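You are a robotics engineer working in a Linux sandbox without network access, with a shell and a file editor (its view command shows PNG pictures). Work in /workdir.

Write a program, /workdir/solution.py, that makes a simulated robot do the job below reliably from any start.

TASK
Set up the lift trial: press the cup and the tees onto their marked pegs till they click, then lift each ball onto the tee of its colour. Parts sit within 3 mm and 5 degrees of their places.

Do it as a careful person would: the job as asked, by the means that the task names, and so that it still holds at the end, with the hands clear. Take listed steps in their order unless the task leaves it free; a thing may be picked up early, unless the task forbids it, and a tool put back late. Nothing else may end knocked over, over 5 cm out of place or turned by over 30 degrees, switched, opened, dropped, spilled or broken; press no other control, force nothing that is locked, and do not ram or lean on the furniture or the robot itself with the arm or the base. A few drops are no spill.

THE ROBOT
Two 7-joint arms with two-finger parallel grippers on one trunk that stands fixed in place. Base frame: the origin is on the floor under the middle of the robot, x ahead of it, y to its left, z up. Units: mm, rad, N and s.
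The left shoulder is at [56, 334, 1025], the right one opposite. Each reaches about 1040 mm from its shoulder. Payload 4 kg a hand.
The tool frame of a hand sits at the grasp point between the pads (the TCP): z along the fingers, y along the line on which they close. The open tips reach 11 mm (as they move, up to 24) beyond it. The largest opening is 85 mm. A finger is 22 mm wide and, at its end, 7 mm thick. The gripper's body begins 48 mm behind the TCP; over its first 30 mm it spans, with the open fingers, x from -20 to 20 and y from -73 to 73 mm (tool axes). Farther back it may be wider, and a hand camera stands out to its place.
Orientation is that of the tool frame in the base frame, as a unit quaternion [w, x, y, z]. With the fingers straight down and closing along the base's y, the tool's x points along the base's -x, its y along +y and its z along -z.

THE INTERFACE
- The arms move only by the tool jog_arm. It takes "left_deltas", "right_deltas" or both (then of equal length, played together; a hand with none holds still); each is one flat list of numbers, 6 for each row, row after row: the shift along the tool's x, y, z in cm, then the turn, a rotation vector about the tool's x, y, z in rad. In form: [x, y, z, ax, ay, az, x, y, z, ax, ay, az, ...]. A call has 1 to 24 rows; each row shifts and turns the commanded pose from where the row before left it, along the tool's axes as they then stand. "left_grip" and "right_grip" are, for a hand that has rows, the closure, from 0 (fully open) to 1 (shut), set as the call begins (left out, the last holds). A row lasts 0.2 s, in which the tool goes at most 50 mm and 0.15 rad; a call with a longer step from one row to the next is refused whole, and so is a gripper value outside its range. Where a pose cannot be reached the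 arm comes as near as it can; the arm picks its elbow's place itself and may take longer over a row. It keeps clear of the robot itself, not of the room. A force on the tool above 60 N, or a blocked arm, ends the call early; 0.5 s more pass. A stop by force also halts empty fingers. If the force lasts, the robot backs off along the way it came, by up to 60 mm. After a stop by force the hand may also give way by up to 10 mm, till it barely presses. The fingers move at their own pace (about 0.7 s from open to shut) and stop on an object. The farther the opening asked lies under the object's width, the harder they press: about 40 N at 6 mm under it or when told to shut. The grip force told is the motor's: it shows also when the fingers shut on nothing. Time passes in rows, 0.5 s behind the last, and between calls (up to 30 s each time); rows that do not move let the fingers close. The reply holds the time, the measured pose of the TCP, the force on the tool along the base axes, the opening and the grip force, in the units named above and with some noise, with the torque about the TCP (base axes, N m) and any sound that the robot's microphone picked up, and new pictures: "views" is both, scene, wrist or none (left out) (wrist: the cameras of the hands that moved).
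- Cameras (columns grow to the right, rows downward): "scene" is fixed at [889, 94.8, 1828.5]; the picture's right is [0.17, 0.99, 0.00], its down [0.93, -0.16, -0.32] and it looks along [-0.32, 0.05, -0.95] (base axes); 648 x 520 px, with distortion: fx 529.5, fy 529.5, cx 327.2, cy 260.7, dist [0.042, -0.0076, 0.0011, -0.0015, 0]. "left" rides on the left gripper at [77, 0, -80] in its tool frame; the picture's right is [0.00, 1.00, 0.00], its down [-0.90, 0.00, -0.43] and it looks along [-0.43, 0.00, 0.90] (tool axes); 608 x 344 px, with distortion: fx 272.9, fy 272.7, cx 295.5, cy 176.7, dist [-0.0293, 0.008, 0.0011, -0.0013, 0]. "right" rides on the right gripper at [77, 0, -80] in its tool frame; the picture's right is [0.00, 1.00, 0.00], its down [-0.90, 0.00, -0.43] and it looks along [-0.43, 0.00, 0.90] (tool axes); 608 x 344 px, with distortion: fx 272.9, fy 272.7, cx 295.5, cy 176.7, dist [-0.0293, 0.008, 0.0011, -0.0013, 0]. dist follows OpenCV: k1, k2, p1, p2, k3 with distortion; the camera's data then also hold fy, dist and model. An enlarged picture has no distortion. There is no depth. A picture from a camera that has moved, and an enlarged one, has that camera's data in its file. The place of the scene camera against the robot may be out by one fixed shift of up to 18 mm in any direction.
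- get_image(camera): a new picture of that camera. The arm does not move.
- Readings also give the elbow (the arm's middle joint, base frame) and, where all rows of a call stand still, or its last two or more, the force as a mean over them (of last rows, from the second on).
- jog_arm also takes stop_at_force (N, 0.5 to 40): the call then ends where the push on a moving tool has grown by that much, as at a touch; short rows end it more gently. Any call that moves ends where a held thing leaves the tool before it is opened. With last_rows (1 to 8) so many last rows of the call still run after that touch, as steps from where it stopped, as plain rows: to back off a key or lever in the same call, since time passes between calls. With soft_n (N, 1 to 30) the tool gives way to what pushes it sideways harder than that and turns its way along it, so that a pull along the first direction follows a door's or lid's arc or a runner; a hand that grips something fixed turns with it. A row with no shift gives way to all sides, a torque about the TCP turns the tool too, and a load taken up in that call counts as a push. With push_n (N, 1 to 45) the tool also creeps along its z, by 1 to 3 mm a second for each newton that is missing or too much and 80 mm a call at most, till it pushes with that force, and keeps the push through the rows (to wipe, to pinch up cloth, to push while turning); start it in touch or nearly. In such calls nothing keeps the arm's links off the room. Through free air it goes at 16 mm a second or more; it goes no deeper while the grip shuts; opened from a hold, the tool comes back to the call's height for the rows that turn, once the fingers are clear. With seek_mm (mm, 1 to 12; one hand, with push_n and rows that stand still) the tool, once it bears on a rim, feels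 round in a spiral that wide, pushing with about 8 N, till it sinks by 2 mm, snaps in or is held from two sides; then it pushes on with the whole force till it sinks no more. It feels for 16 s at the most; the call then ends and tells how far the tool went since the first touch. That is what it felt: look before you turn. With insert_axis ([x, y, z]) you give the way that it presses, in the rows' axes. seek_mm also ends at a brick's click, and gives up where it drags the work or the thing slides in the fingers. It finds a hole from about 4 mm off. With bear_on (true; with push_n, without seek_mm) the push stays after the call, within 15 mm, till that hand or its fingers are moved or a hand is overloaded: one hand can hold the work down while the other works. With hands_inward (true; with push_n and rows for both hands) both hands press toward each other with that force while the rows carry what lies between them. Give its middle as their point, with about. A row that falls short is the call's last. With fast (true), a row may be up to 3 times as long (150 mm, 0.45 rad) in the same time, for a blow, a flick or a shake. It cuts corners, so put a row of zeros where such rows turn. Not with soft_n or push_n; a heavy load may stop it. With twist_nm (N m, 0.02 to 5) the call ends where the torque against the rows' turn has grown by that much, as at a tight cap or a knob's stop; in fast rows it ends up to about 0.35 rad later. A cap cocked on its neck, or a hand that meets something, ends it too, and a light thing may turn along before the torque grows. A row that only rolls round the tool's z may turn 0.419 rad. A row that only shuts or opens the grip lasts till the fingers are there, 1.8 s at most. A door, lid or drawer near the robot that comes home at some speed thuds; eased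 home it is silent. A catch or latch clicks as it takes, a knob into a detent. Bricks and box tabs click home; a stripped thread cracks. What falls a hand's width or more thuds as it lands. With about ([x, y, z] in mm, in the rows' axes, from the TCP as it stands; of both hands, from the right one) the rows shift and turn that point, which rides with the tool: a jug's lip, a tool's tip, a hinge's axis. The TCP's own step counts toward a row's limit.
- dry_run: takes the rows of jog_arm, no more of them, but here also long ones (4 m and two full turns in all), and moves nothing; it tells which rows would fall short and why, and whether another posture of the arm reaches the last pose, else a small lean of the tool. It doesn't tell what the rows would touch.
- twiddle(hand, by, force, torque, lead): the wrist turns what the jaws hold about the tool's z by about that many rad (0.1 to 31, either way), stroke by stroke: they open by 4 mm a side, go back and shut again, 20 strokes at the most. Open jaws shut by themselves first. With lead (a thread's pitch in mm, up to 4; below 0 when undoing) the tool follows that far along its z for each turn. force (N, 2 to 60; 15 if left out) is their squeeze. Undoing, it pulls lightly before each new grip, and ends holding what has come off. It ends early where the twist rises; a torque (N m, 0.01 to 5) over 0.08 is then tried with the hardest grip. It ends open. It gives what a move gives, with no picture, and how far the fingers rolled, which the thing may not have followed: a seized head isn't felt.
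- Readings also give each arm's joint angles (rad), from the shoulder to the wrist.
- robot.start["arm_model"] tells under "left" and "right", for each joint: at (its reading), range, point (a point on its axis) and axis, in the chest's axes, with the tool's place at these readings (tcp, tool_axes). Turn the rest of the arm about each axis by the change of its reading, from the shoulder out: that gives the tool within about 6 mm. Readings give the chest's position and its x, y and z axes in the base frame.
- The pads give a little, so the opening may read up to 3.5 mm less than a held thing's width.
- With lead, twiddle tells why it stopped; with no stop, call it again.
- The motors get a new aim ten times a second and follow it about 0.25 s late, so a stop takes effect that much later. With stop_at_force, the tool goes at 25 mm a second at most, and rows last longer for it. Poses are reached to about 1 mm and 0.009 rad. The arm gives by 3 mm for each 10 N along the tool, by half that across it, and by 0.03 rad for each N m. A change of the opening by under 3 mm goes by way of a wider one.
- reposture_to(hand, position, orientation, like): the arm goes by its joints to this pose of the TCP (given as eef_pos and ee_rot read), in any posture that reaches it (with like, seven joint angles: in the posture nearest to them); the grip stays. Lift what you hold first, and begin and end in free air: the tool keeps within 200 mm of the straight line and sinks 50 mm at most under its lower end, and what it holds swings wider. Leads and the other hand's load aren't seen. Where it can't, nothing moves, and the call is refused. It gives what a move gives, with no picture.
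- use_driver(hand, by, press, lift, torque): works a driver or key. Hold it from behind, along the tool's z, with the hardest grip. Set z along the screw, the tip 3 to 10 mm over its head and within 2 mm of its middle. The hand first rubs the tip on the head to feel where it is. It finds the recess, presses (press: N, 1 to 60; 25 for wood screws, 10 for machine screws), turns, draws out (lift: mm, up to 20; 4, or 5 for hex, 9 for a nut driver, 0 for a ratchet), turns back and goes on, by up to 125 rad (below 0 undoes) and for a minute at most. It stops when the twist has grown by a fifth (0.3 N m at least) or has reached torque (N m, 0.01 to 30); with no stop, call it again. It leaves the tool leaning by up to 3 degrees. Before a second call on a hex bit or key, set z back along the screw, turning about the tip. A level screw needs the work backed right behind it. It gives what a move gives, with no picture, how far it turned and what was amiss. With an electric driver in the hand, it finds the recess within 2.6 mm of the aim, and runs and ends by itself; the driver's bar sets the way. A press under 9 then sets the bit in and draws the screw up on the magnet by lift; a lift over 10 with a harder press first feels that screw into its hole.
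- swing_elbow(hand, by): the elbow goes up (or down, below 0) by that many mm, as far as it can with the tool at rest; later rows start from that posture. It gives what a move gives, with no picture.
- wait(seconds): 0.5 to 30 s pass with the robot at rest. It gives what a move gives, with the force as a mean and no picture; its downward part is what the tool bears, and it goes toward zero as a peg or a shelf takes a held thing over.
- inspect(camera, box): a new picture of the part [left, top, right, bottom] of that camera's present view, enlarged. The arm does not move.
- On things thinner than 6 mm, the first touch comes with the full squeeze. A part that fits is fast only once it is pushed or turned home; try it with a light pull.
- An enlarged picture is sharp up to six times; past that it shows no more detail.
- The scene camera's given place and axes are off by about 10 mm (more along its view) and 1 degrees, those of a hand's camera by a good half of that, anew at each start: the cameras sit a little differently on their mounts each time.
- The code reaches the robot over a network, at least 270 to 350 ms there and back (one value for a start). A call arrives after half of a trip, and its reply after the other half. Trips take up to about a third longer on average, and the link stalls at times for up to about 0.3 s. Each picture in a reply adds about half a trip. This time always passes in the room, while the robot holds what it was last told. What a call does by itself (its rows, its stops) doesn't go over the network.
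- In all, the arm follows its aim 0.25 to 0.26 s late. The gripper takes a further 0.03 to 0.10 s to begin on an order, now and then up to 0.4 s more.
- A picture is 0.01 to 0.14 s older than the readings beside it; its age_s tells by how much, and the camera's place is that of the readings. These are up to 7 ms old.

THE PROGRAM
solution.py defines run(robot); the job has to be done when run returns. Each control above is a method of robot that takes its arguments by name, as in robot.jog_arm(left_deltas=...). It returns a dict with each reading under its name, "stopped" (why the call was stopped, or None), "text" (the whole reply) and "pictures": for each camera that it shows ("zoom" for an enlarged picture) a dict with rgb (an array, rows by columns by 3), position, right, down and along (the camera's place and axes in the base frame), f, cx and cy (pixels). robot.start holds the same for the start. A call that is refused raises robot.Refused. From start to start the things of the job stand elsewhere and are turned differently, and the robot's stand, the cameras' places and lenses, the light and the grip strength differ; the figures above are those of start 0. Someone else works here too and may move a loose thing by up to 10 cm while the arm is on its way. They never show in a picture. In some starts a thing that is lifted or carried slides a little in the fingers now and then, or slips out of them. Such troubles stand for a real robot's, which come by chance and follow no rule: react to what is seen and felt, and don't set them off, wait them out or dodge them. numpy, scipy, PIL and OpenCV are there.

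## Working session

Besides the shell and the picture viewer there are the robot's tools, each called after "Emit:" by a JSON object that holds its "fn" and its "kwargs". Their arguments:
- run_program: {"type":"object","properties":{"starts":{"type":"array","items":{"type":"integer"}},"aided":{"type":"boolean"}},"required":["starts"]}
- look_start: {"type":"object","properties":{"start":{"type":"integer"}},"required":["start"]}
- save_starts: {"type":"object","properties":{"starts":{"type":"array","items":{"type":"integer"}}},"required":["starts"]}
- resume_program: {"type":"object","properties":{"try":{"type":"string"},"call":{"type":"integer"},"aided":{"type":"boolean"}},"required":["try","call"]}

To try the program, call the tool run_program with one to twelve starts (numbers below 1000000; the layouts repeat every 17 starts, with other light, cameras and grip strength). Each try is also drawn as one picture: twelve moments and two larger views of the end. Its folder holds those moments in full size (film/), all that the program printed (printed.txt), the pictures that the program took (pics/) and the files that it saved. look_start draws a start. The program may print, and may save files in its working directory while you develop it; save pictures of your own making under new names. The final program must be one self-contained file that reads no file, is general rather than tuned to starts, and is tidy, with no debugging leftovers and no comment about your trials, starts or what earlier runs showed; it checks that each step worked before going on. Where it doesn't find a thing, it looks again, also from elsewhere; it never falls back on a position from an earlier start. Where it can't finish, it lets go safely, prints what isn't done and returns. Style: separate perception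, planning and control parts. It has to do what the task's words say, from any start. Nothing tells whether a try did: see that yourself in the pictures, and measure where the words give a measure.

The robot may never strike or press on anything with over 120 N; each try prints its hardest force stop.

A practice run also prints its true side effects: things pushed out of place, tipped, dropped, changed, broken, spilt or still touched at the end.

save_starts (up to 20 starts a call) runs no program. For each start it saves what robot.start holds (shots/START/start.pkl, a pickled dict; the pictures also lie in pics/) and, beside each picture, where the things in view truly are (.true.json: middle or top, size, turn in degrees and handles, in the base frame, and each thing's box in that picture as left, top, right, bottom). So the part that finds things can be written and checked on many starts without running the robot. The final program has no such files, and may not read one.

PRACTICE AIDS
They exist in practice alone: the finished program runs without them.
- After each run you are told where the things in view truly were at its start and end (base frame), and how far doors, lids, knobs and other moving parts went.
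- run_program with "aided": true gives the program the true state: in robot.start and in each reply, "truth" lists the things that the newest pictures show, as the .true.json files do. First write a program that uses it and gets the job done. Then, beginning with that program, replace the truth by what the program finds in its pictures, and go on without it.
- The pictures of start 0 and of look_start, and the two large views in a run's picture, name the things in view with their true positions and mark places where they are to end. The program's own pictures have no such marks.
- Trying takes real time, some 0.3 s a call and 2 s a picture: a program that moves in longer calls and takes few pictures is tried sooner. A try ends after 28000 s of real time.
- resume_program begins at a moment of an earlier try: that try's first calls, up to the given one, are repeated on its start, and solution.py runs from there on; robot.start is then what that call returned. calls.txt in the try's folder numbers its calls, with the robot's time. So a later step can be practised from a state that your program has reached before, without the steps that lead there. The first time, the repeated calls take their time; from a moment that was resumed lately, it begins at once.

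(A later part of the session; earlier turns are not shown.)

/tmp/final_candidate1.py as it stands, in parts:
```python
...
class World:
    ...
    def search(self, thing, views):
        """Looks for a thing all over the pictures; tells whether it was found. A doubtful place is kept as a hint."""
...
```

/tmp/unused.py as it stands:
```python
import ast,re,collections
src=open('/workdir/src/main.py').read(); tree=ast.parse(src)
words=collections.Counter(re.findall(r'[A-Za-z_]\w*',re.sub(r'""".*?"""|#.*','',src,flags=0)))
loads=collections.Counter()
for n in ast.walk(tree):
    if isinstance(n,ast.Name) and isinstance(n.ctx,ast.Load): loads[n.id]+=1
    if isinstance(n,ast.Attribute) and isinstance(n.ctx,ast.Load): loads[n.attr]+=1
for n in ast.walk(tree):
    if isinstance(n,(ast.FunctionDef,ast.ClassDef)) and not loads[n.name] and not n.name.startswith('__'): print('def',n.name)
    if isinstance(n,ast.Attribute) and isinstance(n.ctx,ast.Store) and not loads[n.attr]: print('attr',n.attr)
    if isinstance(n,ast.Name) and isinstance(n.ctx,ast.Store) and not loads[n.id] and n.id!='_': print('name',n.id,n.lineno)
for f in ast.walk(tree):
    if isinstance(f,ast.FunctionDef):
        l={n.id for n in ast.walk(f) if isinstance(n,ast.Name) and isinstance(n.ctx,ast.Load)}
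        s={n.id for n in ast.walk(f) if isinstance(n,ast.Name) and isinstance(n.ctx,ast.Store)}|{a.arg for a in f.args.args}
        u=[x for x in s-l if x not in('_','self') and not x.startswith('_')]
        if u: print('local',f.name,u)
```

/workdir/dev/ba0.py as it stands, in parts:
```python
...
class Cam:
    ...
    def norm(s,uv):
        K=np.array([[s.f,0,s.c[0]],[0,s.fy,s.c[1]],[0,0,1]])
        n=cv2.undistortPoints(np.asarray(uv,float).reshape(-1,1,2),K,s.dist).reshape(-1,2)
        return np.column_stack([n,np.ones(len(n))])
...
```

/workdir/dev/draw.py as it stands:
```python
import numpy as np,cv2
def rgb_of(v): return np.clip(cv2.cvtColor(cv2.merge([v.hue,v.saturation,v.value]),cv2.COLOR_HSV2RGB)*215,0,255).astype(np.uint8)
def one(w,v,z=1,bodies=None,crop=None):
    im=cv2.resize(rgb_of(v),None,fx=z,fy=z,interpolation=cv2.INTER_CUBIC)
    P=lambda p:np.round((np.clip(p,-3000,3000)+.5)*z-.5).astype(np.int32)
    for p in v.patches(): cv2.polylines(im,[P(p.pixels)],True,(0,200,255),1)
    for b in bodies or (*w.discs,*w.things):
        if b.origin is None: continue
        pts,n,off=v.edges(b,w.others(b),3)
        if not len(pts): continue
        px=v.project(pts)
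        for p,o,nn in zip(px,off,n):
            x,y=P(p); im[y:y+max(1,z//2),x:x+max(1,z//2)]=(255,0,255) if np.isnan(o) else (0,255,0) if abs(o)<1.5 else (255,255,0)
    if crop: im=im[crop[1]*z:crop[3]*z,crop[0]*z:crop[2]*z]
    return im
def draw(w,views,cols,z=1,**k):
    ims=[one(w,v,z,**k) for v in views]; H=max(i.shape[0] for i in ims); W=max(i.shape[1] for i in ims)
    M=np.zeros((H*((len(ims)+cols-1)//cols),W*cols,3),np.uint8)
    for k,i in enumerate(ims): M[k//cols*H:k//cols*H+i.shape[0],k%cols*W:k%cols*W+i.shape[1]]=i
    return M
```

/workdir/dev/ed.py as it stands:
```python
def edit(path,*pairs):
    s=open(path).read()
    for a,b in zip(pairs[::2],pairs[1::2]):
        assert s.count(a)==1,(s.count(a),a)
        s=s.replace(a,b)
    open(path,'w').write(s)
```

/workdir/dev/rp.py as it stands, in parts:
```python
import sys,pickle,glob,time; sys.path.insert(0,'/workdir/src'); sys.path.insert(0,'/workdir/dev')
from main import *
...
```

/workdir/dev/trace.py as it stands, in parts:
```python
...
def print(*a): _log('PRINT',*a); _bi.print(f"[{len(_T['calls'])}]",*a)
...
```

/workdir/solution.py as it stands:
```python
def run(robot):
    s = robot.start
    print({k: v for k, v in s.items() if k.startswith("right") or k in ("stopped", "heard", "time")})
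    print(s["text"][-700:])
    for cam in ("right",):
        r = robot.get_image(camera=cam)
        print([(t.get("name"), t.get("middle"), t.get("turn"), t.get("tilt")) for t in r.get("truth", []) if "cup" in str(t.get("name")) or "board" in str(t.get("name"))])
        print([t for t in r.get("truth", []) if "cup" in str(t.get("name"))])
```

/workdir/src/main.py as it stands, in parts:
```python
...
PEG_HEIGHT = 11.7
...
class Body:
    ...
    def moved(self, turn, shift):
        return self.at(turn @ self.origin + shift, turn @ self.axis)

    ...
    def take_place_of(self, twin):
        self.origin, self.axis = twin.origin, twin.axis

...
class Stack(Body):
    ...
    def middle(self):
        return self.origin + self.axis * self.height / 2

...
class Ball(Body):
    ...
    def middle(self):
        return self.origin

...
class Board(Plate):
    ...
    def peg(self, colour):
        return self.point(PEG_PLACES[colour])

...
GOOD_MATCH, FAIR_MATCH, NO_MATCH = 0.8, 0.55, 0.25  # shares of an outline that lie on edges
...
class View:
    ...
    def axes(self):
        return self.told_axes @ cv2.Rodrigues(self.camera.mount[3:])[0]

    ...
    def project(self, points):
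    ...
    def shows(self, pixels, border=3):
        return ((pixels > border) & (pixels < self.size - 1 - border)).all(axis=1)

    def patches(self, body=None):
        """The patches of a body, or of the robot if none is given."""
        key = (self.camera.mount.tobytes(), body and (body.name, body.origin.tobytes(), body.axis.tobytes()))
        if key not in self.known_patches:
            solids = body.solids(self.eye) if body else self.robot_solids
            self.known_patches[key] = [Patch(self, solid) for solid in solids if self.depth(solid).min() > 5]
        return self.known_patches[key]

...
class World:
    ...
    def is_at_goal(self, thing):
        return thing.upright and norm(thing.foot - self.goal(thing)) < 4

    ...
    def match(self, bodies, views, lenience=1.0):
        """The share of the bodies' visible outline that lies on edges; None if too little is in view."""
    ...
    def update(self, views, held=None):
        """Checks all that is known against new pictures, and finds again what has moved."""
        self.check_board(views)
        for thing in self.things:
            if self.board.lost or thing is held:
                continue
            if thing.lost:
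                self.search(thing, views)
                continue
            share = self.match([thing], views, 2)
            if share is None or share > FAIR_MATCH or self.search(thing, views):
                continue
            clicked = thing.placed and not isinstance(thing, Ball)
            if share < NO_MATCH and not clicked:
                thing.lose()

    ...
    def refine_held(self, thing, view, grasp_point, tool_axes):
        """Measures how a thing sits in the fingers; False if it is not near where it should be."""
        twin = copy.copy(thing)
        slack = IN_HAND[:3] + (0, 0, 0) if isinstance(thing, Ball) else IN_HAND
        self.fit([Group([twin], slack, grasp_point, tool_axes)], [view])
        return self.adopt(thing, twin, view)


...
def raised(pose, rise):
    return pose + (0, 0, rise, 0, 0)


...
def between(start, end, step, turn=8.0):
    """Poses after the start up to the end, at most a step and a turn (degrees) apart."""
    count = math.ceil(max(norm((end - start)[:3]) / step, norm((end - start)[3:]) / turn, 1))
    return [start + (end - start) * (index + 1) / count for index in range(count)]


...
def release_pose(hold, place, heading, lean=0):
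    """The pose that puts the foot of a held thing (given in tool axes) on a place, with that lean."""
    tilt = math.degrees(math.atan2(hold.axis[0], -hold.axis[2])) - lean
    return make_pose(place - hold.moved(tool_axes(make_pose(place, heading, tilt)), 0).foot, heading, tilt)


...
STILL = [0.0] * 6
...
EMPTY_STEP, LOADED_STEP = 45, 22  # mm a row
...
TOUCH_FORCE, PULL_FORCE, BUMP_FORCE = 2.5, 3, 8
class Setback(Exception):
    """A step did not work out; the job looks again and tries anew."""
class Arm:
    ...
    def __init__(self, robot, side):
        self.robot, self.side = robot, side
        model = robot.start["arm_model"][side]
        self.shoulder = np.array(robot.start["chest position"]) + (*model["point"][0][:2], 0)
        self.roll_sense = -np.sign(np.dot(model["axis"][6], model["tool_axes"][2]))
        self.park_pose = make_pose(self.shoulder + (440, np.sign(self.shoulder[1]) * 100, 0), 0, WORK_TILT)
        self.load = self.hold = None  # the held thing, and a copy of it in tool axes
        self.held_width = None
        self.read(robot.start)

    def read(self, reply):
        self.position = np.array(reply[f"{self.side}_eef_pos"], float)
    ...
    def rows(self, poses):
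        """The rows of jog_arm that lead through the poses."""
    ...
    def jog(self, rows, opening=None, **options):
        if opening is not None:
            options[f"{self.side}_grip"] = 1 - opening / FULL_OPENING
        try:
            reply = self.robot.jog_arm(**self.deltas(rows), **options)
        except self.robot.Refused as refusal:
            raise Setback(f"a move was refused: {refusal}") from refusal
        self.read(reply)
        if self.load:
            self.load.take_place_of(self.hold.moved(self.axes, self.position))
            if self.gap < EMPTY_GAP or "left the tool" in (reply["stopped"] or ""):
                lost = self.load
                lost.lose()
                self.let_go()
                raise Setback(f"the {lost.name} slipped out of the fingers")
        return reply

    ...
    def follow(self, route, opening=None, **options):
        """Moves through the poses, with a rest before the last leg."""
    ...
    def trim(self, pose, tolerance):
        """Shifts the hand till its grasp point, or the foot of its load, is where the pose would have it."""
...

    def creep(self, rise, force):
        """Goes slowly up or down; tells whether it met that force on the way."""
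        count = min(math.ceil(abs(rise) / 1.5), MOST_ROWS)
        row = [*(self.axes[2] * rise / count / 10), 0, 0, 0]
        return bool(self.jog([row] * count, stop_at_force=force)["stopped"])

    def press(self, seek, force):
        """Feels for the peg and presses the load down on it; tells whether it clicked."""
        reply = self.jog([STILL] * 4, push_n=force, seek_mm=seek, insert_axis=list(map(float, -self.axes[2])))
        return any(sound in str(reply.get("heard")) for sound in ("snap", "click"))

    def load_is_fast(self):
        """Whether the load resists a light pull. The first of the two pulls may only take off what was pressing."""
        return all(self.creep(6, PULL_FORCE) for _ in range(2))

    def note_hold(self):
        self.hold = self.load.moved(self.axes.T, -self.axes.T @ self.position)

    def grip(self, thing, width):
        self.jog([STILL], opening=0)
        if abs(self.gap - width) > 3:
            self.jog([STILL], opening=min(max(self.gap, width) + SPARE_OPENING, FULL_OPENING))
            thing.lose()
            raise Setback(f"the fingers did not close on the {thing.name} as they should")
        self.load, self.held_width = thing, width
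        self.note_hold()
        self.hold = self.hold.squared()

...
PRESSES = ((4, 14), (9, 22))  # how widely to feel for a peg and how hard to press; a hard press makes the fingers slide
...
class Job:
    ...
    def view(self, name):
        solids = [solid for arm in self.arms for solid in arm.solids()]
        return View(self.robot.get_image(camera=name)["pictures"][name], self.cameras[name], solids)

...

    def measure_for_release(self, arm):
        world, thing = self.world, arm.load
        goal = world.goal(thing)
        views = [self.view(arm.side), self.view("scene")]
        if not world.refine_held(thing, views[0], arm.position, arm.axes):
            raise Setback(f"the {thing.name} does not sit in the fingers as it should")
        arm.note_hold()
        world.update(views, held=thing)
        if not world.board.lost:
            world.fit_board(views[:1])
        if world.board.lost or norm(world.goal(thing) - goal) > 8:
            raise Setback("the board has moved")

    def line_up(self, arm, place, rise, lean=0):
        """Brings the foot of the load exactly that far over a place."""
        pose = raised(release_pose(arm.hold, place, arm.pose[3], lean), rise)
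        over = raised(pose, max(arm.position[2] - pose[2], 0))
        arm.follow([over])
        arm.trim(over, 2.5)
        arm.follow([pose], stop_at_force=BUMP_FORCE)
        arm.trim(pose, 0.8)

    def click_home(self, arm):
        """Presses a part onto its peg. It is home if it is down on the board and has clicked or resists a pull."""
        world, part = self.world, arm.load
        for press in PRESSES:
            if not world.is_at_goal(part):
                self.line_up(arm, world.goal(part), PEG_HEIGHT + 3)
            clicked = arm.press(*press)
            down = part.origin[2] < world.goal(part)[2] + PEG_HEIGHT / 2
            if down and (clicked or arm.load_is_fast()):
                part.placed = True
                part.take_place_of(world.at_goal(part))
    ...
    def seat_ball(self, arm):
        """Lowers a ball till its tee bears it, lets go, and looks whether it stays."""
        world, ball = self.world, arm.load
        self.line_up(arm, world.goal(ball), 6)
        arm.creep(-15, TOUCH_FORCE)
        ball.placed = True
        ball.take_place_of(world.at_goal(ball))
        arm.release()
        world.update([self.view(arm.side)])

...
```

```bash
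cd /workdir; cp src/main.py solution.py; grep -h "" runs/0{1,2}[0-9]_start*/printed.txt 2>/dev/null | sed -E 's/^\[[ 0-9]+\] //; s/(red|yellow|green|blue|purple) //; s/(right|left) hand/X hand/g; s/row [0-9]+/row N/' | cut -c1-110 | sort | uniq -c | sort -rn | head -30; echo; grep -l "was stopped\|did not click" runs/0{1,2}[0-9]_start*/printed.txt; cat dev/audit.py; cat dev/faults.py; sed -n 1,200p dev/trace.py
```

```text
     82 The lift trial is set up.
     53 Setback: the tee slipped out of the fingers.
     31 The tee did not click.
     21 Setback: there is no way to take the tee.
     20   File "solution.py", line 1298, in guarded
     20     return step(*arguments)
     16 Setback: the cup has moved.
     15 Setback: the cup slipped out of the fingers.
     15 Setback: the ball slipped out of the fingers.
     14 Traceback (most recent call last):
     14   File "<frozen runpy>", line 88, in _run_code
     14   File "<frozen runpy>", line 203, in _run_module_as_main
     12 The ball is nowhere on the table.
     10 TypeError: can't multiply sequence by non-int of type 'numpy.bool'
     10   File "solution.py", line 819, in update
     10   File "solution.py", line 801, in search
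     10   File "solution.py", line 790, in best_finding
     10   File "solution.py", line 770, in likely_guesses
     10   File "solution.py", line 1645, in run
     10   File "solution.py", line 1641, in _pp2
     10   File "solution.py", line 1629, in g
     10   File "solution.py", line 1566, in run
     10   File "solution.py", line 1288, in persist
     10     ~~~~~~~~~~~~^^^^^^^^^^^^^^^^^^^^^^^^^^
     10     ~~~~~~~~~~~~^^^^^^
     10     ~~~~~~~~~~~^^^^^^^^
     10     try: _run(_Proxy(robot))
     10     sure, share, twin = self.best_finding(thing, views)

runs/014_start16/printed.txt
runs/015_start121/printed.txt
runs/016_start131/printed.txt
runs/017_start136/printed.txt
runs/017_start138/printed.txt
runs/021_start162/printed.txt
runs/025_start200/printed.txt
"""Lists unusual events in natural runs."""
import pickle,glob,sys,numpy as np
sinks=[];seats=[]
for f in sorted(g for p in sys.argv[1:] for g in glob.glob(f'/workdir/runs/{p}/trace.pkl')):
    T=pickle.load(open(f,'rb')); C=T['calls']; notes=[]; prev={}; pos={}
    for i,(n,k,r) in enumerate(C):
        if n=='jog_arm':
            s='left' if 'left_deltas' in k else 'right'
            p=[c[2] for c in C[:i] if s+'_eef_pos' in c[2]]; p=p[-1] if p else r
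            dz=p[s+'_eef_pos'][2]-r[s+'_eef_pos'][2]; F=np.linalg.norm(r[s+'_wrist_force'])
            if 'push_n' in k:
                sinks.append((dz,r['time']-p['time']))
                if r.get('heard')!='snap' or dz>20: notes.append((i+1,'press',round(dz),r.get('heard')))
            else:
                if r.get('heard'): notes.append((i+1,'heard',r['heard']))
                if F>4.5: notes.append((i+1,'F',round(float(F),1),'grip' if k.get(s+'_grip')==1 else ''))
                if k.get('stop_at_force')==2.5:
                    seats.append(dz)
                    if not r['stopped'] or not 3<dz<11: notes.append((i+1,'seat',round(dz,1),bool(r['stopped'])))
                elif r['stopped']: notes.append((i+1,'stop',r['stopped'][:60]))
        tr=r.get('truth') or []
        balls=[t for t in tr if t['name']=='practice ball']
        items={t['name']:t for t in tr if t['name']!='practice ball' and sum(u['name']==t['name'] for u in tr)==1}
        if len(balls)==5: items.update({f'ball{j}':t for j,t in enumerate(balls)})
        hands=[np.array(r[s+'_eef_pos']) for s in('left','right') if s+'_eef_pos' in r and r[s+'_finger_gap']<60 and r[s+'_grip_force']>3]
        for name,t in items.items():
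            if 'centre' not in t: continue
            c=np.array(t['centre'],float); held=any(np.linalg.norm((h-c)[:2])<22 and -25<h[2]-c[2]<90 for h in hands)
            if name in pos and not held and not prev.get(name) and np.linalg.norm(c-pos[name])>2.3: notes.append((i+1,name,'moved',round(float(np.linalg.norm(c-pos[name])))))
            pos[name]=c
            if 'left_eef_pos' in r: prev[name]=held
    print(f.split('/')[-2],notes)
print('press',np.round(np.percentile(sinks,[0,50,100],axis=0).T,1).tolist(),'seat',np.round(np.percentile(seats,[0,5,50,95,100]),1))


# ---------------- development add-on: drops things on purpose to exercise the recovery ----------------
_F={'rng':None,'n':{},'left':None}
P_PART,P_BALL,MOST=0.0,0.0,1
P_OF={'cup':1.0,'red tee':0.8}
_grip=Arm.grip
def _grip2(s,thing,width):
    _F['left']=None
    _grip(s,thing,width)
    if _F['rng'] is None: _F['rng']=np.random.default_rng(int(abs(np.sum(s.robot.start['left_eef_pos'])*10)+np.sum(s.robot.start['pictures']['scene']['rgb'][::50,::50])))
    rng=_F['rng']
    if _F['n'].get(thing.name,0)<MOST and rng.random()<P_OF.get(thing.name,P_BALL if isinstance(thing,Ball) else P_PART):
        _F['left']=int(rng.integers(2,20))
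    _F['n'][thing.name]=_F['n'].get(thing.name,0)+1
Arm.grip=_grip2
_jog=Arm.jog
def _jog2(s,rows,opening=None,**o):
    if s.load and _F['left'] is not None and not o:
        k=_F['left']
        if k<=len(rows):
            _F['left']=None
            _jog(s,rows[:k]); _log('DROP',s.load.name,np.round(s.load.foot).tolist())
            _jog(s,[STILL],opening=s.held_width+14)
            _jog(s,[STILL],opening=0)
            raise Setback('drop did not work')
        _F['left']-=len(rows)
    return _jog(s,rows,opening,**o)
Arm.jog=_jog2


# ---------------- development add-on (not part of the final program) ----------------
import pickle as _pk, time as _tm, traceback as _tb, builtins as _bi
_T={'calls':[],'views':[],'events':[],'truth':{},'time':0.0}
_out=[]
def _log(*a): _out.append(f"[{len(_T['calls']):3d} t={_T['time']:5.1f}] "+' '.join(str(x) for x in a))
def print(*a): _log('PRINT',*a); _bi.print(f"[{len(_T['calls'])}]",*a)
def _note(r):
    if 'time' in r: _T['time']=r['time']
    tr=r.get('truth')
    if not tr: return
    balls=[t for t in tr if t['name']=='practice ball']
    if len(balls)==5:
        for c,t in zip(TEE_HEIGHTS,balls): _T['truth'][c+' ball']=t
    else:
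        for c in TEE_HEIGHTS: _T['truth'].pop(c+' ball',None)
    for t in tr:
        if t['name'].endswith('tee'): _T['truth'][t['name']]=t
        if t['name']=='catch cup': _T['truth']['cup']=t
        if t['name']=='trial board': _T['truth']['board']=t
def _err(b):
    if b.origin is None: return b.name+':?'
    t=_T['truth'].get(b.name)
    if not t: return f"{b.name}:{np.round(b.middle,1).tolist()}"+('' if b.upright else f" axis {np.round(b.axis,2).tolist()}")
    return f"{b.name}:{np.round(b.middle-t['centre'],1).tolist()}"+('' if b.upright and (t['tilt']<1 or 'ball' in b.name) else f" axis {np.round(b.axis,2).tolist()} true tilt {t['tilt']}")
class _Proxy:
    def __init__(s,r): s._r=r; s.start=r.start; s.Refused=r.Refused; _note(r.start)
    def __getattr__(s,n):
        def f(**k):
            try: r=getattr(s._r,n)(**k)
            except s.Refused as e: _log('REFUSED',n,str(e)[:300]); raise
            _note(r)
            if n!='dry_run' or True: _T['calls'].append((n,k,{a:b for a,b in r.items() if a!='pictures'}))
            std=('time','left_','right_','chest','left joints','right joints')
            ex=[l for l in r['text'].split('\n') if not l.startswith(std)]
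            if n=='jog_arm':
                side='left' if 'left_deltas' in k else 'right'
                o={a:(round(b,2) if isinstance(b,float) else b) for a,b in k.items() if not a.endswith(('deltas','axis'))}
                _log('jog',side,len(k[side+'_deltas'])//6,o,r[side+'_eef_pos'],'gap',r[side+'_finger_gap'],'F',r[side+'_wrist_force'],'q',np.round(np.array(r[side+'_joint angles'])[[2,4,5,6]],1).tolist() if len(k[side+'_deltas'])>30 else '',*[e[:110] for e in ex])
            elif n=='reposture_to': _log(n,k['hand'],r[k['hand']+'_eef_pos'],r[k['hand']+'_joint angles'],*[e[:200] for e in ex])
            elif n=='dry_run' and 'short' in r['text']: _log(n,r['text'][:160])
            elif r.get('heard'): _log(n,'heard',r['heard'])
            return r
        return f
def _state(w): return {b.name:(b.origin,b.axis,b.placed,b.hint) for b in (w.board,*w.discs,*w.things)}
_vi=View.__init__
def _vinit(s,pic,cam,solids):
    _vi(s,pic,cam,solids); s.id=len(_T['views'])
    _T['views'].append(dict(pic={a:b for a,b in pic.items() if a!='rgb'},cam=cam.name,solids=solids,whites=list(cam.whites),truth=dict(_T['truth']),call=len(_T['calls'])))
    _T.setdefault('cams',{})[cam.name]=cam
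View.__init__=_vinit
def _wrap(name,report):
    f=getattr(World,name)
    def g(w,*a,**k):
        enc=lambda x: ('view',x.id) if isinstance(x,View) else ('body',x.name) if isinstance(x,Body) else [enc(y) for y in x] if isinstance(x,list) else ('cam',x.name) if isinstance(x,Camera) else None if isinstance(x,Group) else x
        ev=dict(name=name,args=[enc(x) for x in a],kw={p:enc(q) for p,q in k.items()},state=_state(w),table=w.table,mounts={n:c.mount.copy() for n,c in _T['cams'].items()},truth=dict(_T['truth']),call=len(_T['calls']))
        _T['events'].append(ev); n=len(_T['events'])-1; t0=_tm.process_time()
        r=f(w,*a,**k); _log(f"ev{n} {name} {r} {_tm.process_time()-t0:.1f}s",report(w,ev,*a,**k)); return r
    setattr(World,name,g)
def _changed(w,ev,*a,**k):
    return ' '.join(_err(b) for b in w.things if b.origin is not ev['state'][b.name][0] and not (b.placed and ev['state'][b.name][2]))
def _m(w,bs,vs):
    m=w.match(bs,vs); return 'None' if m is None else f'{m:.2f}'
_wrap('update',lambda w,ev,vs,**k:_changed(w,ev)+' | board '+_m(w,w.marks(),vs)+' | '+' '.join(_m(w,[b],vs) if b.origin is not None else '?' for b in w.things))
_wrap('refine',lambda w,ev,t,v,*a:_err(t)+' match '+_m(w,[t],[v])+f" moved {np.round(t.origin-ev['state'][t.name][0],1).tolist()}")
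_wrap('refine_held',lambda w,ev,t,v,gp,ax:_err(t)+' match '+_m(w,[t],[v])+f" moved {np.round(ax.T@(t.origin-ev['state'][t.name][0]),1).tolist()} axis {np.round(t.axis,3).tolist()}")
_wrap('calibrate',lambda w,ev,vs,sv:(f"{_err(w.board)} table {w.table:.1f} match {_m(w,w.discs,vs)} {_m(w,w.discs,[sv])} "+' '.join(f"{n} {np.round(c.mount[:3],1).tolist()}{np.round(c.mount[3:],4).tolist()}" for n,c in _T['cams'].items())) if w.board.origin is not None else '')
_wrap('fit_board',lambda w,ev,vs,*a,**k:f"moved {np.round(w.board.middle-(ev['state']['board'][0]+150*ev['state']['board'][1]),1).tolist()}")
_pp=Job.put_in_place
def _pp2(j,t): _log('=====',t.name); _pp(j,t)
Job.put_in_place=_pp2
_run=run
def run(robot):
    try: _run(_Proxy(robot))
    except BaseException: _log(_tb.format_exc()); raise
    finally:
        _log('cpu',_tm.process_time()); _T.pop('cams',None)
        open('trace.txt','w').write('\n'.join(_out)+'\n'); _pk.dump(_T,open('trace.pkl','wb'))
```

```bash
cd /workdir; for r in 014_start16 015_start121 016_start131 017_start136 017_start138 021_start162; do echo $r; grep -h "was stopped\|did not click" runs/$r/printed.txt | cut -c1-100 | head -3; done; echo; grep -h "refine_held" runs/0{1,2}[0-9]_start*/trace.txt | python3 -c "
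import sys,re,numpy as np
n=0
for l in sys.stdin:
    m=re.search(r'moved (\[.*?\])',l); n+=1
    v=np.array(eval(m.group(1)))
    if np.linalg.norm(v)>3.2 or 'False' in l: print(l.strip()[:190])
print(n)
"; python3 - <<'EOF'
import pickle,glob,numpy as np
out=[]
for f in sorted(glob.glob('/workdir/runs/0[12]*/trace.pkl')):
    try: T=pickle.load(open(f,'rb'))
    except Exception as e: continue
    C=T['calls']
    for i,(n,k,r) in enumerate(C):
        if n=='jog_arm' and ('push_n' in k or k.get('stop_at_force')==2.5):
            s='left' if 'left_deltas' in k else 'right'
            p=[c[2] for c in C[:i] if s+'_eef_pos' in c[2]][-1]
            dz=p[s+'_eef_pos'][2]-r[s+'_eef_pos'][2]
            if 'push_n' in k and dz<12.5: print(f.split('/')[-2],i+1,'press',round(dz,1),r.get('heard'))
            if 'push_n' not in k and dz<3: print(f.split('/')[-2],i+1,'seat',round(dz,1))
            out.append(dz)
print(len(out))
EOF
```

```text
014_start16
[101] The cup did not click.
[110] The cup did not click.
[119] The cup did not click.
015_start121
[180] Setback: the left hand was stopped: stopped in row 2 (left hand): the force on the tool change
[189] Setback: the left hand was stopped: stopped in row 2 (left hand): the force on the tool change
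[199] Setback: the left hand was stopped: stopped in row 2 (left hand): the force on the tool change
016_start131
[49] Setback: the right hand was stopped: stopped in row 1 (right hand): the held thing left the too
017_start136
[161] Setback: the right hand was stopped: stopped in row 1 (right hand): the held thing left the to
[192] The red tee did not click.
[203] The red tee did not click.
017_start138
[124] The red tee did not click.
[136] The red tee did not click.
[143] The red tee did not click.
021_start162
[111] Setback: the right hand was stopped: stopped in row 1 (right hand): the held thing left the to

[140 t=274.4] ev47 refine_held True 0.1s purple tee:[1.0, 0.2, -1.1] match 0.98 moved [-1.8, 0.9, 3.2] axis [-0.009, -0.012, 1.0]
[195 t=361.6] ev64 refine_held True 0.1s yellow ball:[-0.6, -1.2, -0.7] match 0.88 moved [-0.7, 1.4, -4.5] axis [-0.007, -0.004, 1.0]
[134 t=250.9] ev47 refine_held True 0.1s purple tee:[0.2, -1.4, 0.1] axis [0.06, 0.02, 1.0] true tilt 3 match 0.98 moved [-9.3, 1.8, 1.5] axis [0.056, 0.018, 0.998]
[290 t=518.8] ev90 refine_held True 0.1s purple ball:[-0.2, -0.2, -0.7] match 0.94 moved [0.3, 0.3, -4.6] axis [-0.002, -0.006, 1.0]
[386 t=678.0] ev107 refine_held True 0.1s blue ball:[0.4, -1.0, -0.8] match 1.00 moved [0.3, 0.7, -5.3] axis [0.002, 0.001, 1.0]
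[ 97 t=223.2] ev23 refine_held False 0.1s cup:[-0.9, 0.1, 0.9] axis [-0.0, -0.0, 1.0] true tilt 1 match 0.28 moved [0.0, 0.0, 0.0] axis [-0.003, -0.002, 1.0]
[ 97 t=221.8] ev23 refine_held True 0.1s cup:[3.4, 4.6, 0.4] axis [0.01, -0.2, 0.98] true tilt 11 match 0.93 moved [-4.0, -0.4, 0.3] axis [0.009, -0.197, 0.98]
[139 t=276.8] ev46 refine_held True 0.1s purple tee:[-0.4, 0.8, -0.9] match 0.98 moved [-1.2, -2.1, 4.6] axis [-0.001, -0.007, 1.0]
[236 t=431.0] ev75 refine_held True 0.1s green ball:[-0.7, -0.1, -0.8] match 0.98 moved [-0.4, 0.8, -6.2] axis [0.004, 0.001, 1.0]
[188 t=395.1] ev49 refine_held True 0.1s red tee:[0.9, 0.3, 6.9] axis [0.0, 0.0, 1.0] true tilt 180 match 0.94 moved [4.5, 0.8, -5.1] axis [0.003, 0.005, 1.0]
[218 t=481.6] ev58 refine_held True 0.1s red tee:[0.2, -0.8, 12.9] axis [-0.1, -0.06, 0.99] true tilt 164 match 0.92 moved [4.5, -0.2, 0.2] axis [-0.099, -0.063, 0.993]
[261 t=546.8] ev71 refine_held True 0.1s red tee:[-1.1, -0.6, 7.1] axis [0.02, 0.0, 1.0] true tilt 179 match 0.93 moved [4.3, 0.9, -5.1] axis [0.025, 0.003, 1.0]
[270 t=575.1] ev74 refine_held True 0.1s red tee:[0.4, -0.4, 12.7] axis [-0.0, 0.0, 1.0] true tilt 179 match 0.78 moved [3.9, 0.1, -3.7] axis [-0.002, 0.003, 1.0]
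[293 t=636.4] ev80 refine_held True 0.1s red tee:[0.1, -0.9, 13.2] axis [0.05, 0.0, 1.0] true tilt 177 match 1.00 moved [0.9, -0.4, -3.4] axis [0.053, 0.004, 0.999]
[324 t=682.6] ev89 refine_held True 0.1s red tee:[-1.4, -0.5, 6.2] axis [0.02, 0.0, 1.0] true tilt 180 match 0.93 moved [3.8, 1.5, -4.3] axis [0.024, 0.0, 1.0]
[373 t=784.3] ev101 refine_held True 0.1s red tee:[-0.7, -0.3, 8.0] axis [0.02, -0.0, 1.0] true tilt 180 match 0.93 moved [4.4, 0.7, -5.0] axis [0.02, -0.001, 1.0]
[571 t=1144.1] ev160 refine_held False 0.1s cup:[-27.7, -20.8, -3.5] axis [-0.0, -0.0, 1.0] true tilt 83 match 0.07 moved [0.0, 0.0, 0.0] axis [-0.0, -0.001, 1.0]
[625 t=1256.6] ev171 refine_held True 0.1s cup:[-0.7, -0.3, -1.2] axis [-0.0, -0.0, 1.0] true tilt 2 match 0.97 moved [-3.6, 0.6, 3.2] axis [-0.004, -0.0, 1.0]
[644 t=1289.6] ev178 refine_held True 0.1s red tee:[-1.5, -0.5, 7.1] axis [0.02, -0.01, 1.0] true tilt 180 match 0.91 moved [4.4, 1.5, -4.0] axis [0.022, -0.015, 1.0]
[689 t=1388.1] ev190 refine_held True 0.1s red tee:[-1.0, 0.0, 7.2] axis [0.02, -0.01, 1.0] true tilt 180 match 0.95 moved [4.6, 1.2, -4.5] axis [0.019, -0.01, 1.0]
[750 t=1523.6] ev208 refine_held True 0.1s red tee:[-1.6, -0.5, 7.1] axis [0.02, -0.01, 1.0] true tilt 180 match 0.94 moved [4.4, 1.2, -4.8] axis [0.018, -0.007, 1.0]
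[811 t=1657.5] ev226 refine_held True 0.1s red tee:[-1.3, 0.2, 7.0] axis [0.02, -0.01, 1.0] true tilt 180 match 0.94 moved [4.1, 1.2, -4.5] axis [0.021, -0.014, 1.0]
[869 t=1787.1] ev244 refine_held True 0.1s red tee:[-0.7, -1.0, 7.7] axis [0.02, -0.01, 1.0] true tilt 180 match 0.93 moved [4.7, 1.3, -5.0] axis [0.017, -0.01, 1.0]
[121 t=235.9] ev30 refine_held True 0.1s red tee:[-0.4, -0.1, 7.2] axis [0.02, -0.01, 1.0] true tilt 180 match 0.93 moved [3.0, -0.3, -4.8] axis [0.019, -0.009, 1.0]
[128 t=261.9] ev33 refine_held True 0.1s red tee:[2.4, -1.0, 13.2] axis [-0.0, -0.01, 1.0] true tilt 178 match 0.68 moved [5.4, 0.7, -4.2] axis [-0.001, -0.006, 1.0]
[177 t=364.6] ev48 refine_held True 0.1s red tee:[-0.7, -0.2, 7.0] axis [0.02, -0.01, 1.0] true tilt 180 match 0.91 moved [3.2, 0.0, -4.6] axis [0.02, -0.01, 1.0]
[187 t=394.4] ev51 refine_held True 0.1s red tee:[1.7, -0.4, 13.2] axis [0.0, -0.0, 1.0] true tilt 179 match 0.69 moved [6.1, 0.2, -4.5] axis [0.005, -0.0, 1.0]
[210 t=456.0] ev57 refine_held True 0.1s red tee:[1.4, -0.9, 12.8] axis [0.08, -0.03, 1.0] true tilt 174 match 1.00 moved [0.0, 0.4, -4.0] axis [0.085, -0.027, 0.996]
[243 t=505.4] ev66 refine_held True 0.1s red tee:[-0.9, -0.1, 7.0] axis [0.03, -0.01, 1.0] true tilt 180 match 0.92 moved [3.6, -0.2, -4.5] axis [0.027, -0.006, 1.0]
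[ 46 t=117.3] ev11 refine_held True 0.1s cup:[-0.5, 0.7, 0.4] match 0.94 moved [-0.4, -1.1, 3.7] axis [-0.017, -0.007, 1.0]
[274 t=697.9] ev84 refine_held True 0.1s purple ball:[-0.1, 0.4, -0.7] match 1.00 moved [-0.1, -0.4, -5.9] axis [-0.005, -0.003, 1.0]
[ 66 t=150.0] ev18 refine_held True 0.1s red tee:[0.7, -2.2, -1.4] axis [0.0, 0.01, 1.0] true tilt 1 match 0.90 moved [-2.2, 2.5, 0.7] axis [0.001, 0.007, 1.0]
[ 87 t=193.7] ev25 refine_held True 0.1s yellow tee:[0.0, -1.3, -1.0] match 0.91 moved [-1.9, 2.8, 0.8] axis [-0.004, 0.003, 1.0]
[107 t=214.5] ev32 refine_held True 0.1s green tee:[-0.8, -0.2, 2.3] match 1.00 moved [-2.6, 0.3, 4.1] axis [0.009, 0.004, 1.0]
[ 45 t=113.6] ev11 refine_held True 0.1s cup:[-0.3, -1.2, 0.1] axis [0.02, 0.0, 1.0] true tilt 1 match 0.97 moved [-4.2, 1.1, 5.5] axis [0.015, 0.004, 1.0]
[257 t=468.1] ev85 refine_held True 0.1s purple ball:[-0.0, -0.7, -0.7] match 0.99 moved [0.5, -0.1, -7.8] axis [0.001, 0.003, 1.0]
[238 t=419.0] ev73 refine_held True 0.1s yellow ball:[-0.3, 1.3, -1.0] match 0.92 moved [0.8, -0.5, -6.0] axis [0.005, 0.003, 1.0]
[210 t=446.8] ev58 refine_held True 0.1s green tee:[1.1, -0.9, 1.1] axis [-0.01, -0.02, 1.0] true tilt 2 match 0.90 moved [3.2, -1.0, 0.2] axis [-0.007, -0.017, 1.0]
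[ 71 t=153.1] ev17 refine_held True 0.1s cup:[-0.9, -1.6, -1.0] axis [-0.03, 0.01, 1.0] true tilt 3 match 0.92 moved [-2.2, 1.6, 3.0] axis [-0.031, 0.006, 1.0]
[274 t=516.1] ev76 refine_held True 0.1s red ball:[-0.2, 0.3, -1.3] match 0.97 moved [-1.4, -0.7, -4.6] axis [-0.007, 0.001, 1.0]
[231 t=465.9] ev60 refine_held True 0.1s cup:[-4.5, -4.4, -5.8] match 0.55 moved [-11.5, 1.4, -3.7] axis [0.113, 0.073, 0.991]
[143 t=283.6] ev46 refine_held True 0.1s purple tee:[-0.2, -2.2, -1.2] match 0.99 moved [-3.4, 0.0, 4.0] axis [0.008, -0.001, 1.0]
[234 t=430.0] ev77 refine_held True 0.1s blue ball:[-0.4, 0.6, -0.8] match 1.00 moved [-0.2, -0.3, -3.3] axis [0.0, -0.005, 1.0]
[142 t=289.1] ev46 refine_held True 0.1s purple tee:[0.1, 0.1, -1.3] axis [0.02, 0.01, 1.0] true tilt 1 match 1.00 moved [-5.7, 0.1, 0.3] axis [0.024, 0.01, 1.0]
[107 t=229.0] ev32 refine_held True 0.1s green tee:[0.3, 0.1, 1.6] axis [0.02, 0.0, 1.0] true tilt 1 match 1.00 moved [-2.8, -0.3, 2.9] axis [0.018, 0.005, 1.0]
[150 t=287.6] ev46 refine_held True 0.1s purple tee:[0.4, 0.4, 0.5] axis [-0.02, 0.01, 1.0] true tilt 2 match 0.98 moved [-1.5, 2.9, 7.2] axis [-0.02, 0.014, 1.0]
[211 t=377.8] ev69 refine_held True 0.1s green ball:[-0.9, -0.3, 1.2] match 0.95 moved [0.4, 1.2, -3.0] axis [0.003, -0.003, 1.0]
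954
010_start0 163 press 0.1 None
013_start13 174 press 0.8 None
013_start14 177 press 0.2 None
013_start14 297 seat 0.4
014_start101 312 press 0.2 None
014_start16 101 press 2.5 None
014_start16 110 press 2.0 None
014_start16 119 press 1.8 None
017_start136 192 press 1.2 None
017_start136 203 press 0.6 None
017_start136 214 press 0.8 None
017_start136 266 press 1.5 None
017_start136 278 press 0.1 None
017_start136 289 press 1.0 None
017_start136 331 press 1.4 None
017_start136 342 press 0.8 None
017_start136 378 press 1.1 None
017_start136 386 press 0.6 None
017_start136 651 press 2.8 None
017_start136 658 press 0.8 None
017_start136 694 press 1.4 None
017_start136 705 press 0.7 None
017_start136 716 press 0.6 None
017_start136 754 press 2.0 None
017_start136 765 press 0.8 None
017_start136 776 press -0.1 None
017_start136 815 press 1.1 None
017_start136 824 press 1.0 None
017_start136 835 press 1.3 None
017_start136 872 press 0.4 None
017_start136 880 press 0.7 None
017_start138 124 press 2.6 None
017_start138 136 press 0.9 None
017_start138 143 press 1.0 None
017_start138 183 press 2.5 None
017_start138 194 press -0.2 None
017_start138 206 press 1.5 None
017_start138 250 press 2.4 None
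017_start138 257 press 1.6 None
017_start140 152 press 1.7 snap
017_start142 223 press 1.2 None
022_start159 56 seat -0.2
024_start178 54 press 10.6 snap
918
```

```bash
cd /workdir; cp src/main.py /tmp/main_before5.py; cat dev/ed.py dev/regress.py dev/rp.py dev/py; cat > /tmp/e5.py <<'EOF'
import sys; sys.path.insert(0,'/workdir/dev')
from ed import edit
edit('/workdir/src/main.py',
'''        self.held_width = None
        self.read(robot.start)
''','''        self.held_width = None
        self.clicked = False  # whether a click has been heard since the load was taken
        self.read(robot.start)
''',
'''        self.read(reply)
        if self.load:
            self.load.take_place_of(self.hold.moved(self.axes, self.position))
''','''        self.read(reply)
        if self.load:
            self.clicked |= any(sound in str(reply.get("heard")) for sound in ("snap", "click"))
            self.load.take_place_of(self.hold.moved(self.axes, self.position))
''',
'''    def creep(self, rise, force):
''','''    def descend(self, pose):
        """Goes down to a pose; tells whether it met something on the way."""
        return bool(self.jog(self.rows(between(self.pose, pose, LOADED_STEP)), stop_at_force=BUMP_FORCE)["stopped"])

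    def creep(self, rise, force):
''',
'''        """Feels for the peg and presses the load down on it; tells whether it clicked."""
        reply = self.jog([STILL] * 4, push_n=force, seek_mm=seek, insert_axis=list(map(float, -self.axes[2])))
        return any(sound in str(reply.get("heard")) for sound in ("snap", "click"))
''','''        """Feels for the peg and presses the load down on it."""
        self.jog([STILL] * 4, push_n=force, seek_mm=seek, insert_axis=list(map(float, -self.axes[2])))
''',
'''        self.load, self.held_width = thing, width
''','''        self.load, self.held_width, self.clicked = thing, width, False
''',
'''    def measure_for_release(self, arm):
        world, thing = self.world, arm.load
        goal = world.goal(thing)
        views = [self.view(arm.side), self.view("scene")]
        if not world.refine_held(thing, views[0], arm.position, arm.axes):
            raise Setback(f"the {thing.name} does not sit in the fingers as it should")
        arm.note_hold()
''','''    def measure_hold(self, arm, view):
        if not self.world.refine_held(arm.load, view, arm.position, arm.axes):
            raise Setback(f"the {arm.load.name} does not sit in the fingers as it should")
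        arm.note_hold()

    def measure_for_release(self, arm):
        world, thing = self.world, arm.load
        goal = world.goal(thing)
        views = [self.view(arm.side), self.view("scene")]
        self.measure_hold(arm, views[0])
''',
'''    def line_up(self, arm, place, rise, lean=0):
        """Brings the foot of the load exactly that far over a place."""
        pose = raised(release_pose(arm.hold, place, arm.pose[3], lean), rise)
        over = raised(pose, max(arm.position[2] - pose[2], 0))
        arm.follow([over])
        arm.trim(over, 2.5)
        arm.follow([pose], stop_at_force=BUMP_FORCE)
        arm.trim(pose, 0.8)

    def click_home(self, arm):
        """Presses a part onto its peg. It is home if it is down on the board and has clicked or resists a pull."""
        world, part = self.world, arm.load
        for press in PRESSES:
            if not world.is_at_goal(part):
                self.line_up(arm, world.goal(part), PEG_HEIGHT + 3)
            clicked = arm.press(*press)
            down = part.origin[2] < world.goal(part)[2] + PEG_HEIGHT / 2
            if down and (clicked or arm.load_is_fast()):
''','''    def line_up(self, arm, rise):
        """Brings the foot of the load exactly that far over its goal. One that has slid in the fingers may touch
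        sooner, which will do if a picture shows that it is no higher and no farther aside than it should be."""
        goal = self.world.goal(arm.load)
        pose = raised(release_pose(arm.hold, goal, arm.pose[3]), rise)
        over = raised(pose, max(arm.position[2] - pose[2], 0))
        arm.follow([over])
        arm.trim(over, 2.5)
        if not arm.descend(pose):
            arm.trim(pose, 0.8)
            return
        self.measure_hold(arm, self.view(arm.side))
        miss = arm.load.foot - goal
        if miss[2] > rise or norm(miss[:2]) > 4:
            raise Setback(f"the {arm.load.name} met something on the way down")

    def is_home(self, arm):
        """Whether the held part is on its peg by two of three signs: it has clicked, is down, resists a pull."""
        signs = arm.clicked, arm.load.origin[2] < self.world.goal(arm.load)[2] + PEG_HEIGHT / 2
        return all(signs) or any(signs) and arm.load_is_fast()

    def click_home(self, arm):
        """Presses a part onto its peg; if that fails, measures again and feels more widely."""
        world, part = self.world, arm.load
        for press in PRESSES:
            if not world.is_at_goal(part):
                self.line_up(arm, PEG_HEIGHT + 3)
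            arm.press(*press)
            if self.is_home(arm):
''',
'''        self.line_up(arm, world.goal(ball), 6)
''','''        self.line_up(arm, 6)
''')
EOF
python3 /tmp/e5.py; awk 'length>120' src/main.py; python3 /tmp/unused.py
```

```text
def edit(path,*pairs):
    s=open(path).read()
    for a,b in zip(pairs[::2],pairs[1::2]):
        assert s.count(a)==1,(s.count(a),a)
        s=s.replace(a,b)
    open(path,'w').write(s)
"""Replays the perception events of saved runs; reports crashes and things that end far from the truth."""
from rp import *
import traceback
runs=sorted(d for p in sys.argv[2:] for d in glob.glob('/workdir/runs/'+p))[int(sys.argv[1])::2]
for d in runs:
    R=Replay(d); t0=time.process_time(); notes=[]
    first=R.events('update')[0]
    for n,e in enumerate(R.T['events']):
        if e['name'] not in ('update','refine','refine_held') or n==first or (e['name']=='refine_held' and len(e['args'])!=4): continue
        w,a,k=R.event(n); before={b.name:(b.lost,b.placed) for b in w.things}; old={b.name:b.origin for b in w.things}
        try: r=getattr(w,e['name'])(*a,**k)
        except Exception: notes.append((n,traceback.format_exc()[-300:])); continue
        if r is False: notes.append((n,e['name'],'False'))
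        if w.board.lost: notes.append((n,'board lost'))
        for b in w.things:
            t=R.e['truth'].get(b.name)
            if b.lost and not before[b.name][0]: notes.append((n,b.name,'lost'))
            elif not b.lost and b.origin is not old[b.name] and t and not b.placed and norm(b.middle-t['centre'])>5: notes.append((n,b.name,'off',np.round(b.middle-t['centre']).tolist()))
            elif before[b.name][1] and not b.placed: notes.append((n,b.name,'unplaced'))
    print(d.split('/')[-1],round(time.process_time()-t0),notes,flush=True)
import sys,pickle,glob,time; sys.path.insert(0,'/workdir/src'); sys.path.insert(0,'/workdir/dev')
from main import *
import main
from PIL import Image
from draw import draw,one
np.set_printoptions(precision=2,suppress=True,linewidth=200)
class Replay:
    def __init__(s,run):
        s.dir=run if '/' in run else glob.glob(f'/workdir/runs/{run}')[0]; s.T=pickle.load(open(s.dir+'/trace.pkl','rb')); s.cams={n:Camera(n) for n in ('right','left','scene')}
        s.files={n:sorted((f for f in glob.glob(f'{s.dir}/pics/*_{n}.png') if not f.split('/')[-1].startswith('000')),key=lambda f:int(f.split('/')[-1].split('_')[0])) for n in s.cams}
    def file(s,i):
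        v=s.T['views'][i]; k=sum(u['cam']==v['cam'] for u in s.T['views'][:i]); return s.files[v['cam']][k]
    def view(s,i):
        v=s.T['views'][i]; pic=dict(v['pic'],rgb=np.array(Image.open(s.file(i)).convert('RGB')))
        c=s.cams[v['cam']]; c.whites=list(v['whites'][:-1]); x=View(pic,c,v['solids']); x.id=i; return x
    def event(s,n,mounts=True):
        e=s.T['events'][n]; w=World(); B={b.name:b for b in (w.board,*w.discs,*w.things)}
        for k,(o,a,p,h) in e['state'].items(): b=B[k]; b.origin,b.axis,b.placed,b.hint=o,a,p,h
        w.table=e['table']
        if mounts:
            for k,m in e['mounts'].items(): s.cams[k].mount=m.copy()
        def dec(x):
            if isinstance(x,list): return [dec(y) for y in x]
            if isinstance(x,tuple) and len(x)==2 and isinstance(x[0],str): return s.view(x[1]) if x[0]=='view' else B[x[1]] if x[0]=='body' else s.cams[x[1]]
            return x
        s.B=B; s.e=e
        if e['name']=='refine' and isinstance(e['args'][1],list): e['args'][1]=e['args'][1][0]
        return w,[dec(x) for x in e['args']],{k:dec(x) for k,x in e['kw'].items()}
    def events(s,name): return [i for i,e in enumerate(s.T['events']) if e['name']==name]
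def ms(c): return c.mount*[1,1,1,1000,1000,1000]
#!/bin/bash
PYTHONPATH=/workdir/dev:$PYTHONPATH exec python3 "$@"
def run
```

```bash
cd /workdir; (dev/py dev/regress.py 0 '023*' '024*' '026*' > /tmp/r0a.txt & dev/py dev/regress.py 1 '023*' '024*' '026*' > /tmp/r1a.txt; wait); cat /tmp/r0a.txt /tmp/r1a.txt | cut -c1-300
cat > /tmp/e6.py <<'EOF'
import sys; sys.path.insert(0,'/workdir/dev')
from ed import edit
edit('/workdir/src/main.py',
'''            share = self.match([thing], views, 2)
            if share is None or share > FAIR_MATCH or self.search(thing, views):
''','''            share = self.match([thing], [view for view in views if view.frames(thing)], 2)
            if share is None or share > FAIR_MATCH or self.search(thing, views):
''',
'''    def patches(self, body=None):
''','''    def frames(self, body):
        """Whether the middle of a body lies well inside the picture."""
        return self.shows(self.project(body.middle[None]), 12)[0]

    def patches(self, body=None):
''')
EOF
python3 /tmp/e6.py; echo AFTER; (dev/py dev/regress.py 0 '023*' '024*' '026*' > /tmp/r0b.txt & dev/py dev/regress.py 1 '023*' '024*' '026*' > /tmp/r1b.txt; wait); cat /tmp/r0b.txt /tmp/r1b.txt | cut -c1-300
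```

```text
023_start170 22 []
023_start172 16 []
023_start174 30 []
023_start176 13 []
023_start178 15 [(49, 'yellow ball', 'off', [-9.0, -4.0, -14.0])]
023_start180 17 []
024_start120 18 []
024_start155 17 []
024_start176 18 []
026_start200 15 []
023_start171 17 []
023_start173 32 [(7, 'cup', 'off', [2.0, -3.0, 14.0]), (8, 'cup', 'off', [-1.0, -0.0, 11.0]), (36, 'yellow ball', 'off', [-4.0, -25.0, 10.0]), (38, 'yellow ball', 'off', [-2.0, 5.0, -10.0]), (86, 'purple ball', 'off', [-1.0, 5.0, 8.0])]
023_start175 16 [(81, 'blue ball', 'lost')]
023_start177 14 []
023_start179 14 []
023_start181 20 []
024_start129 18 []
024_start174 18 []
024_start178 16 []
AFTER
023_start170 16 []
023_start172 14 []
023_start174 32 []
023_start176 17 []
023_start178 18 [(49, 'yellow ball', 'off', [-9.0, -4.0, -14.0])]
023_start180 16 []
024_start120 11 []
024_start155 13 []
024_start176 15 []
026_start200 15 []
023_start171 15 []
023_start173 30 [(7, 'cup', 'off', [2.0, -3.0, 14.0]), (8, 'cup', 'off', [-1.0, -0.0, 11.0]), (36, 'yellow ball', 'off', [-4.0, -25.0, 10.0]), (38, 'yellow ball', 'off', [-2.0, 5.0, -10.0])]
023_start175 18 [(81, 'blue ball', 'lost')]
023_start177 18 []
023_start179 15 []
023_start181 19 []
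024_start129 12 []
024_start174 15 []
024_start178 16 []
```

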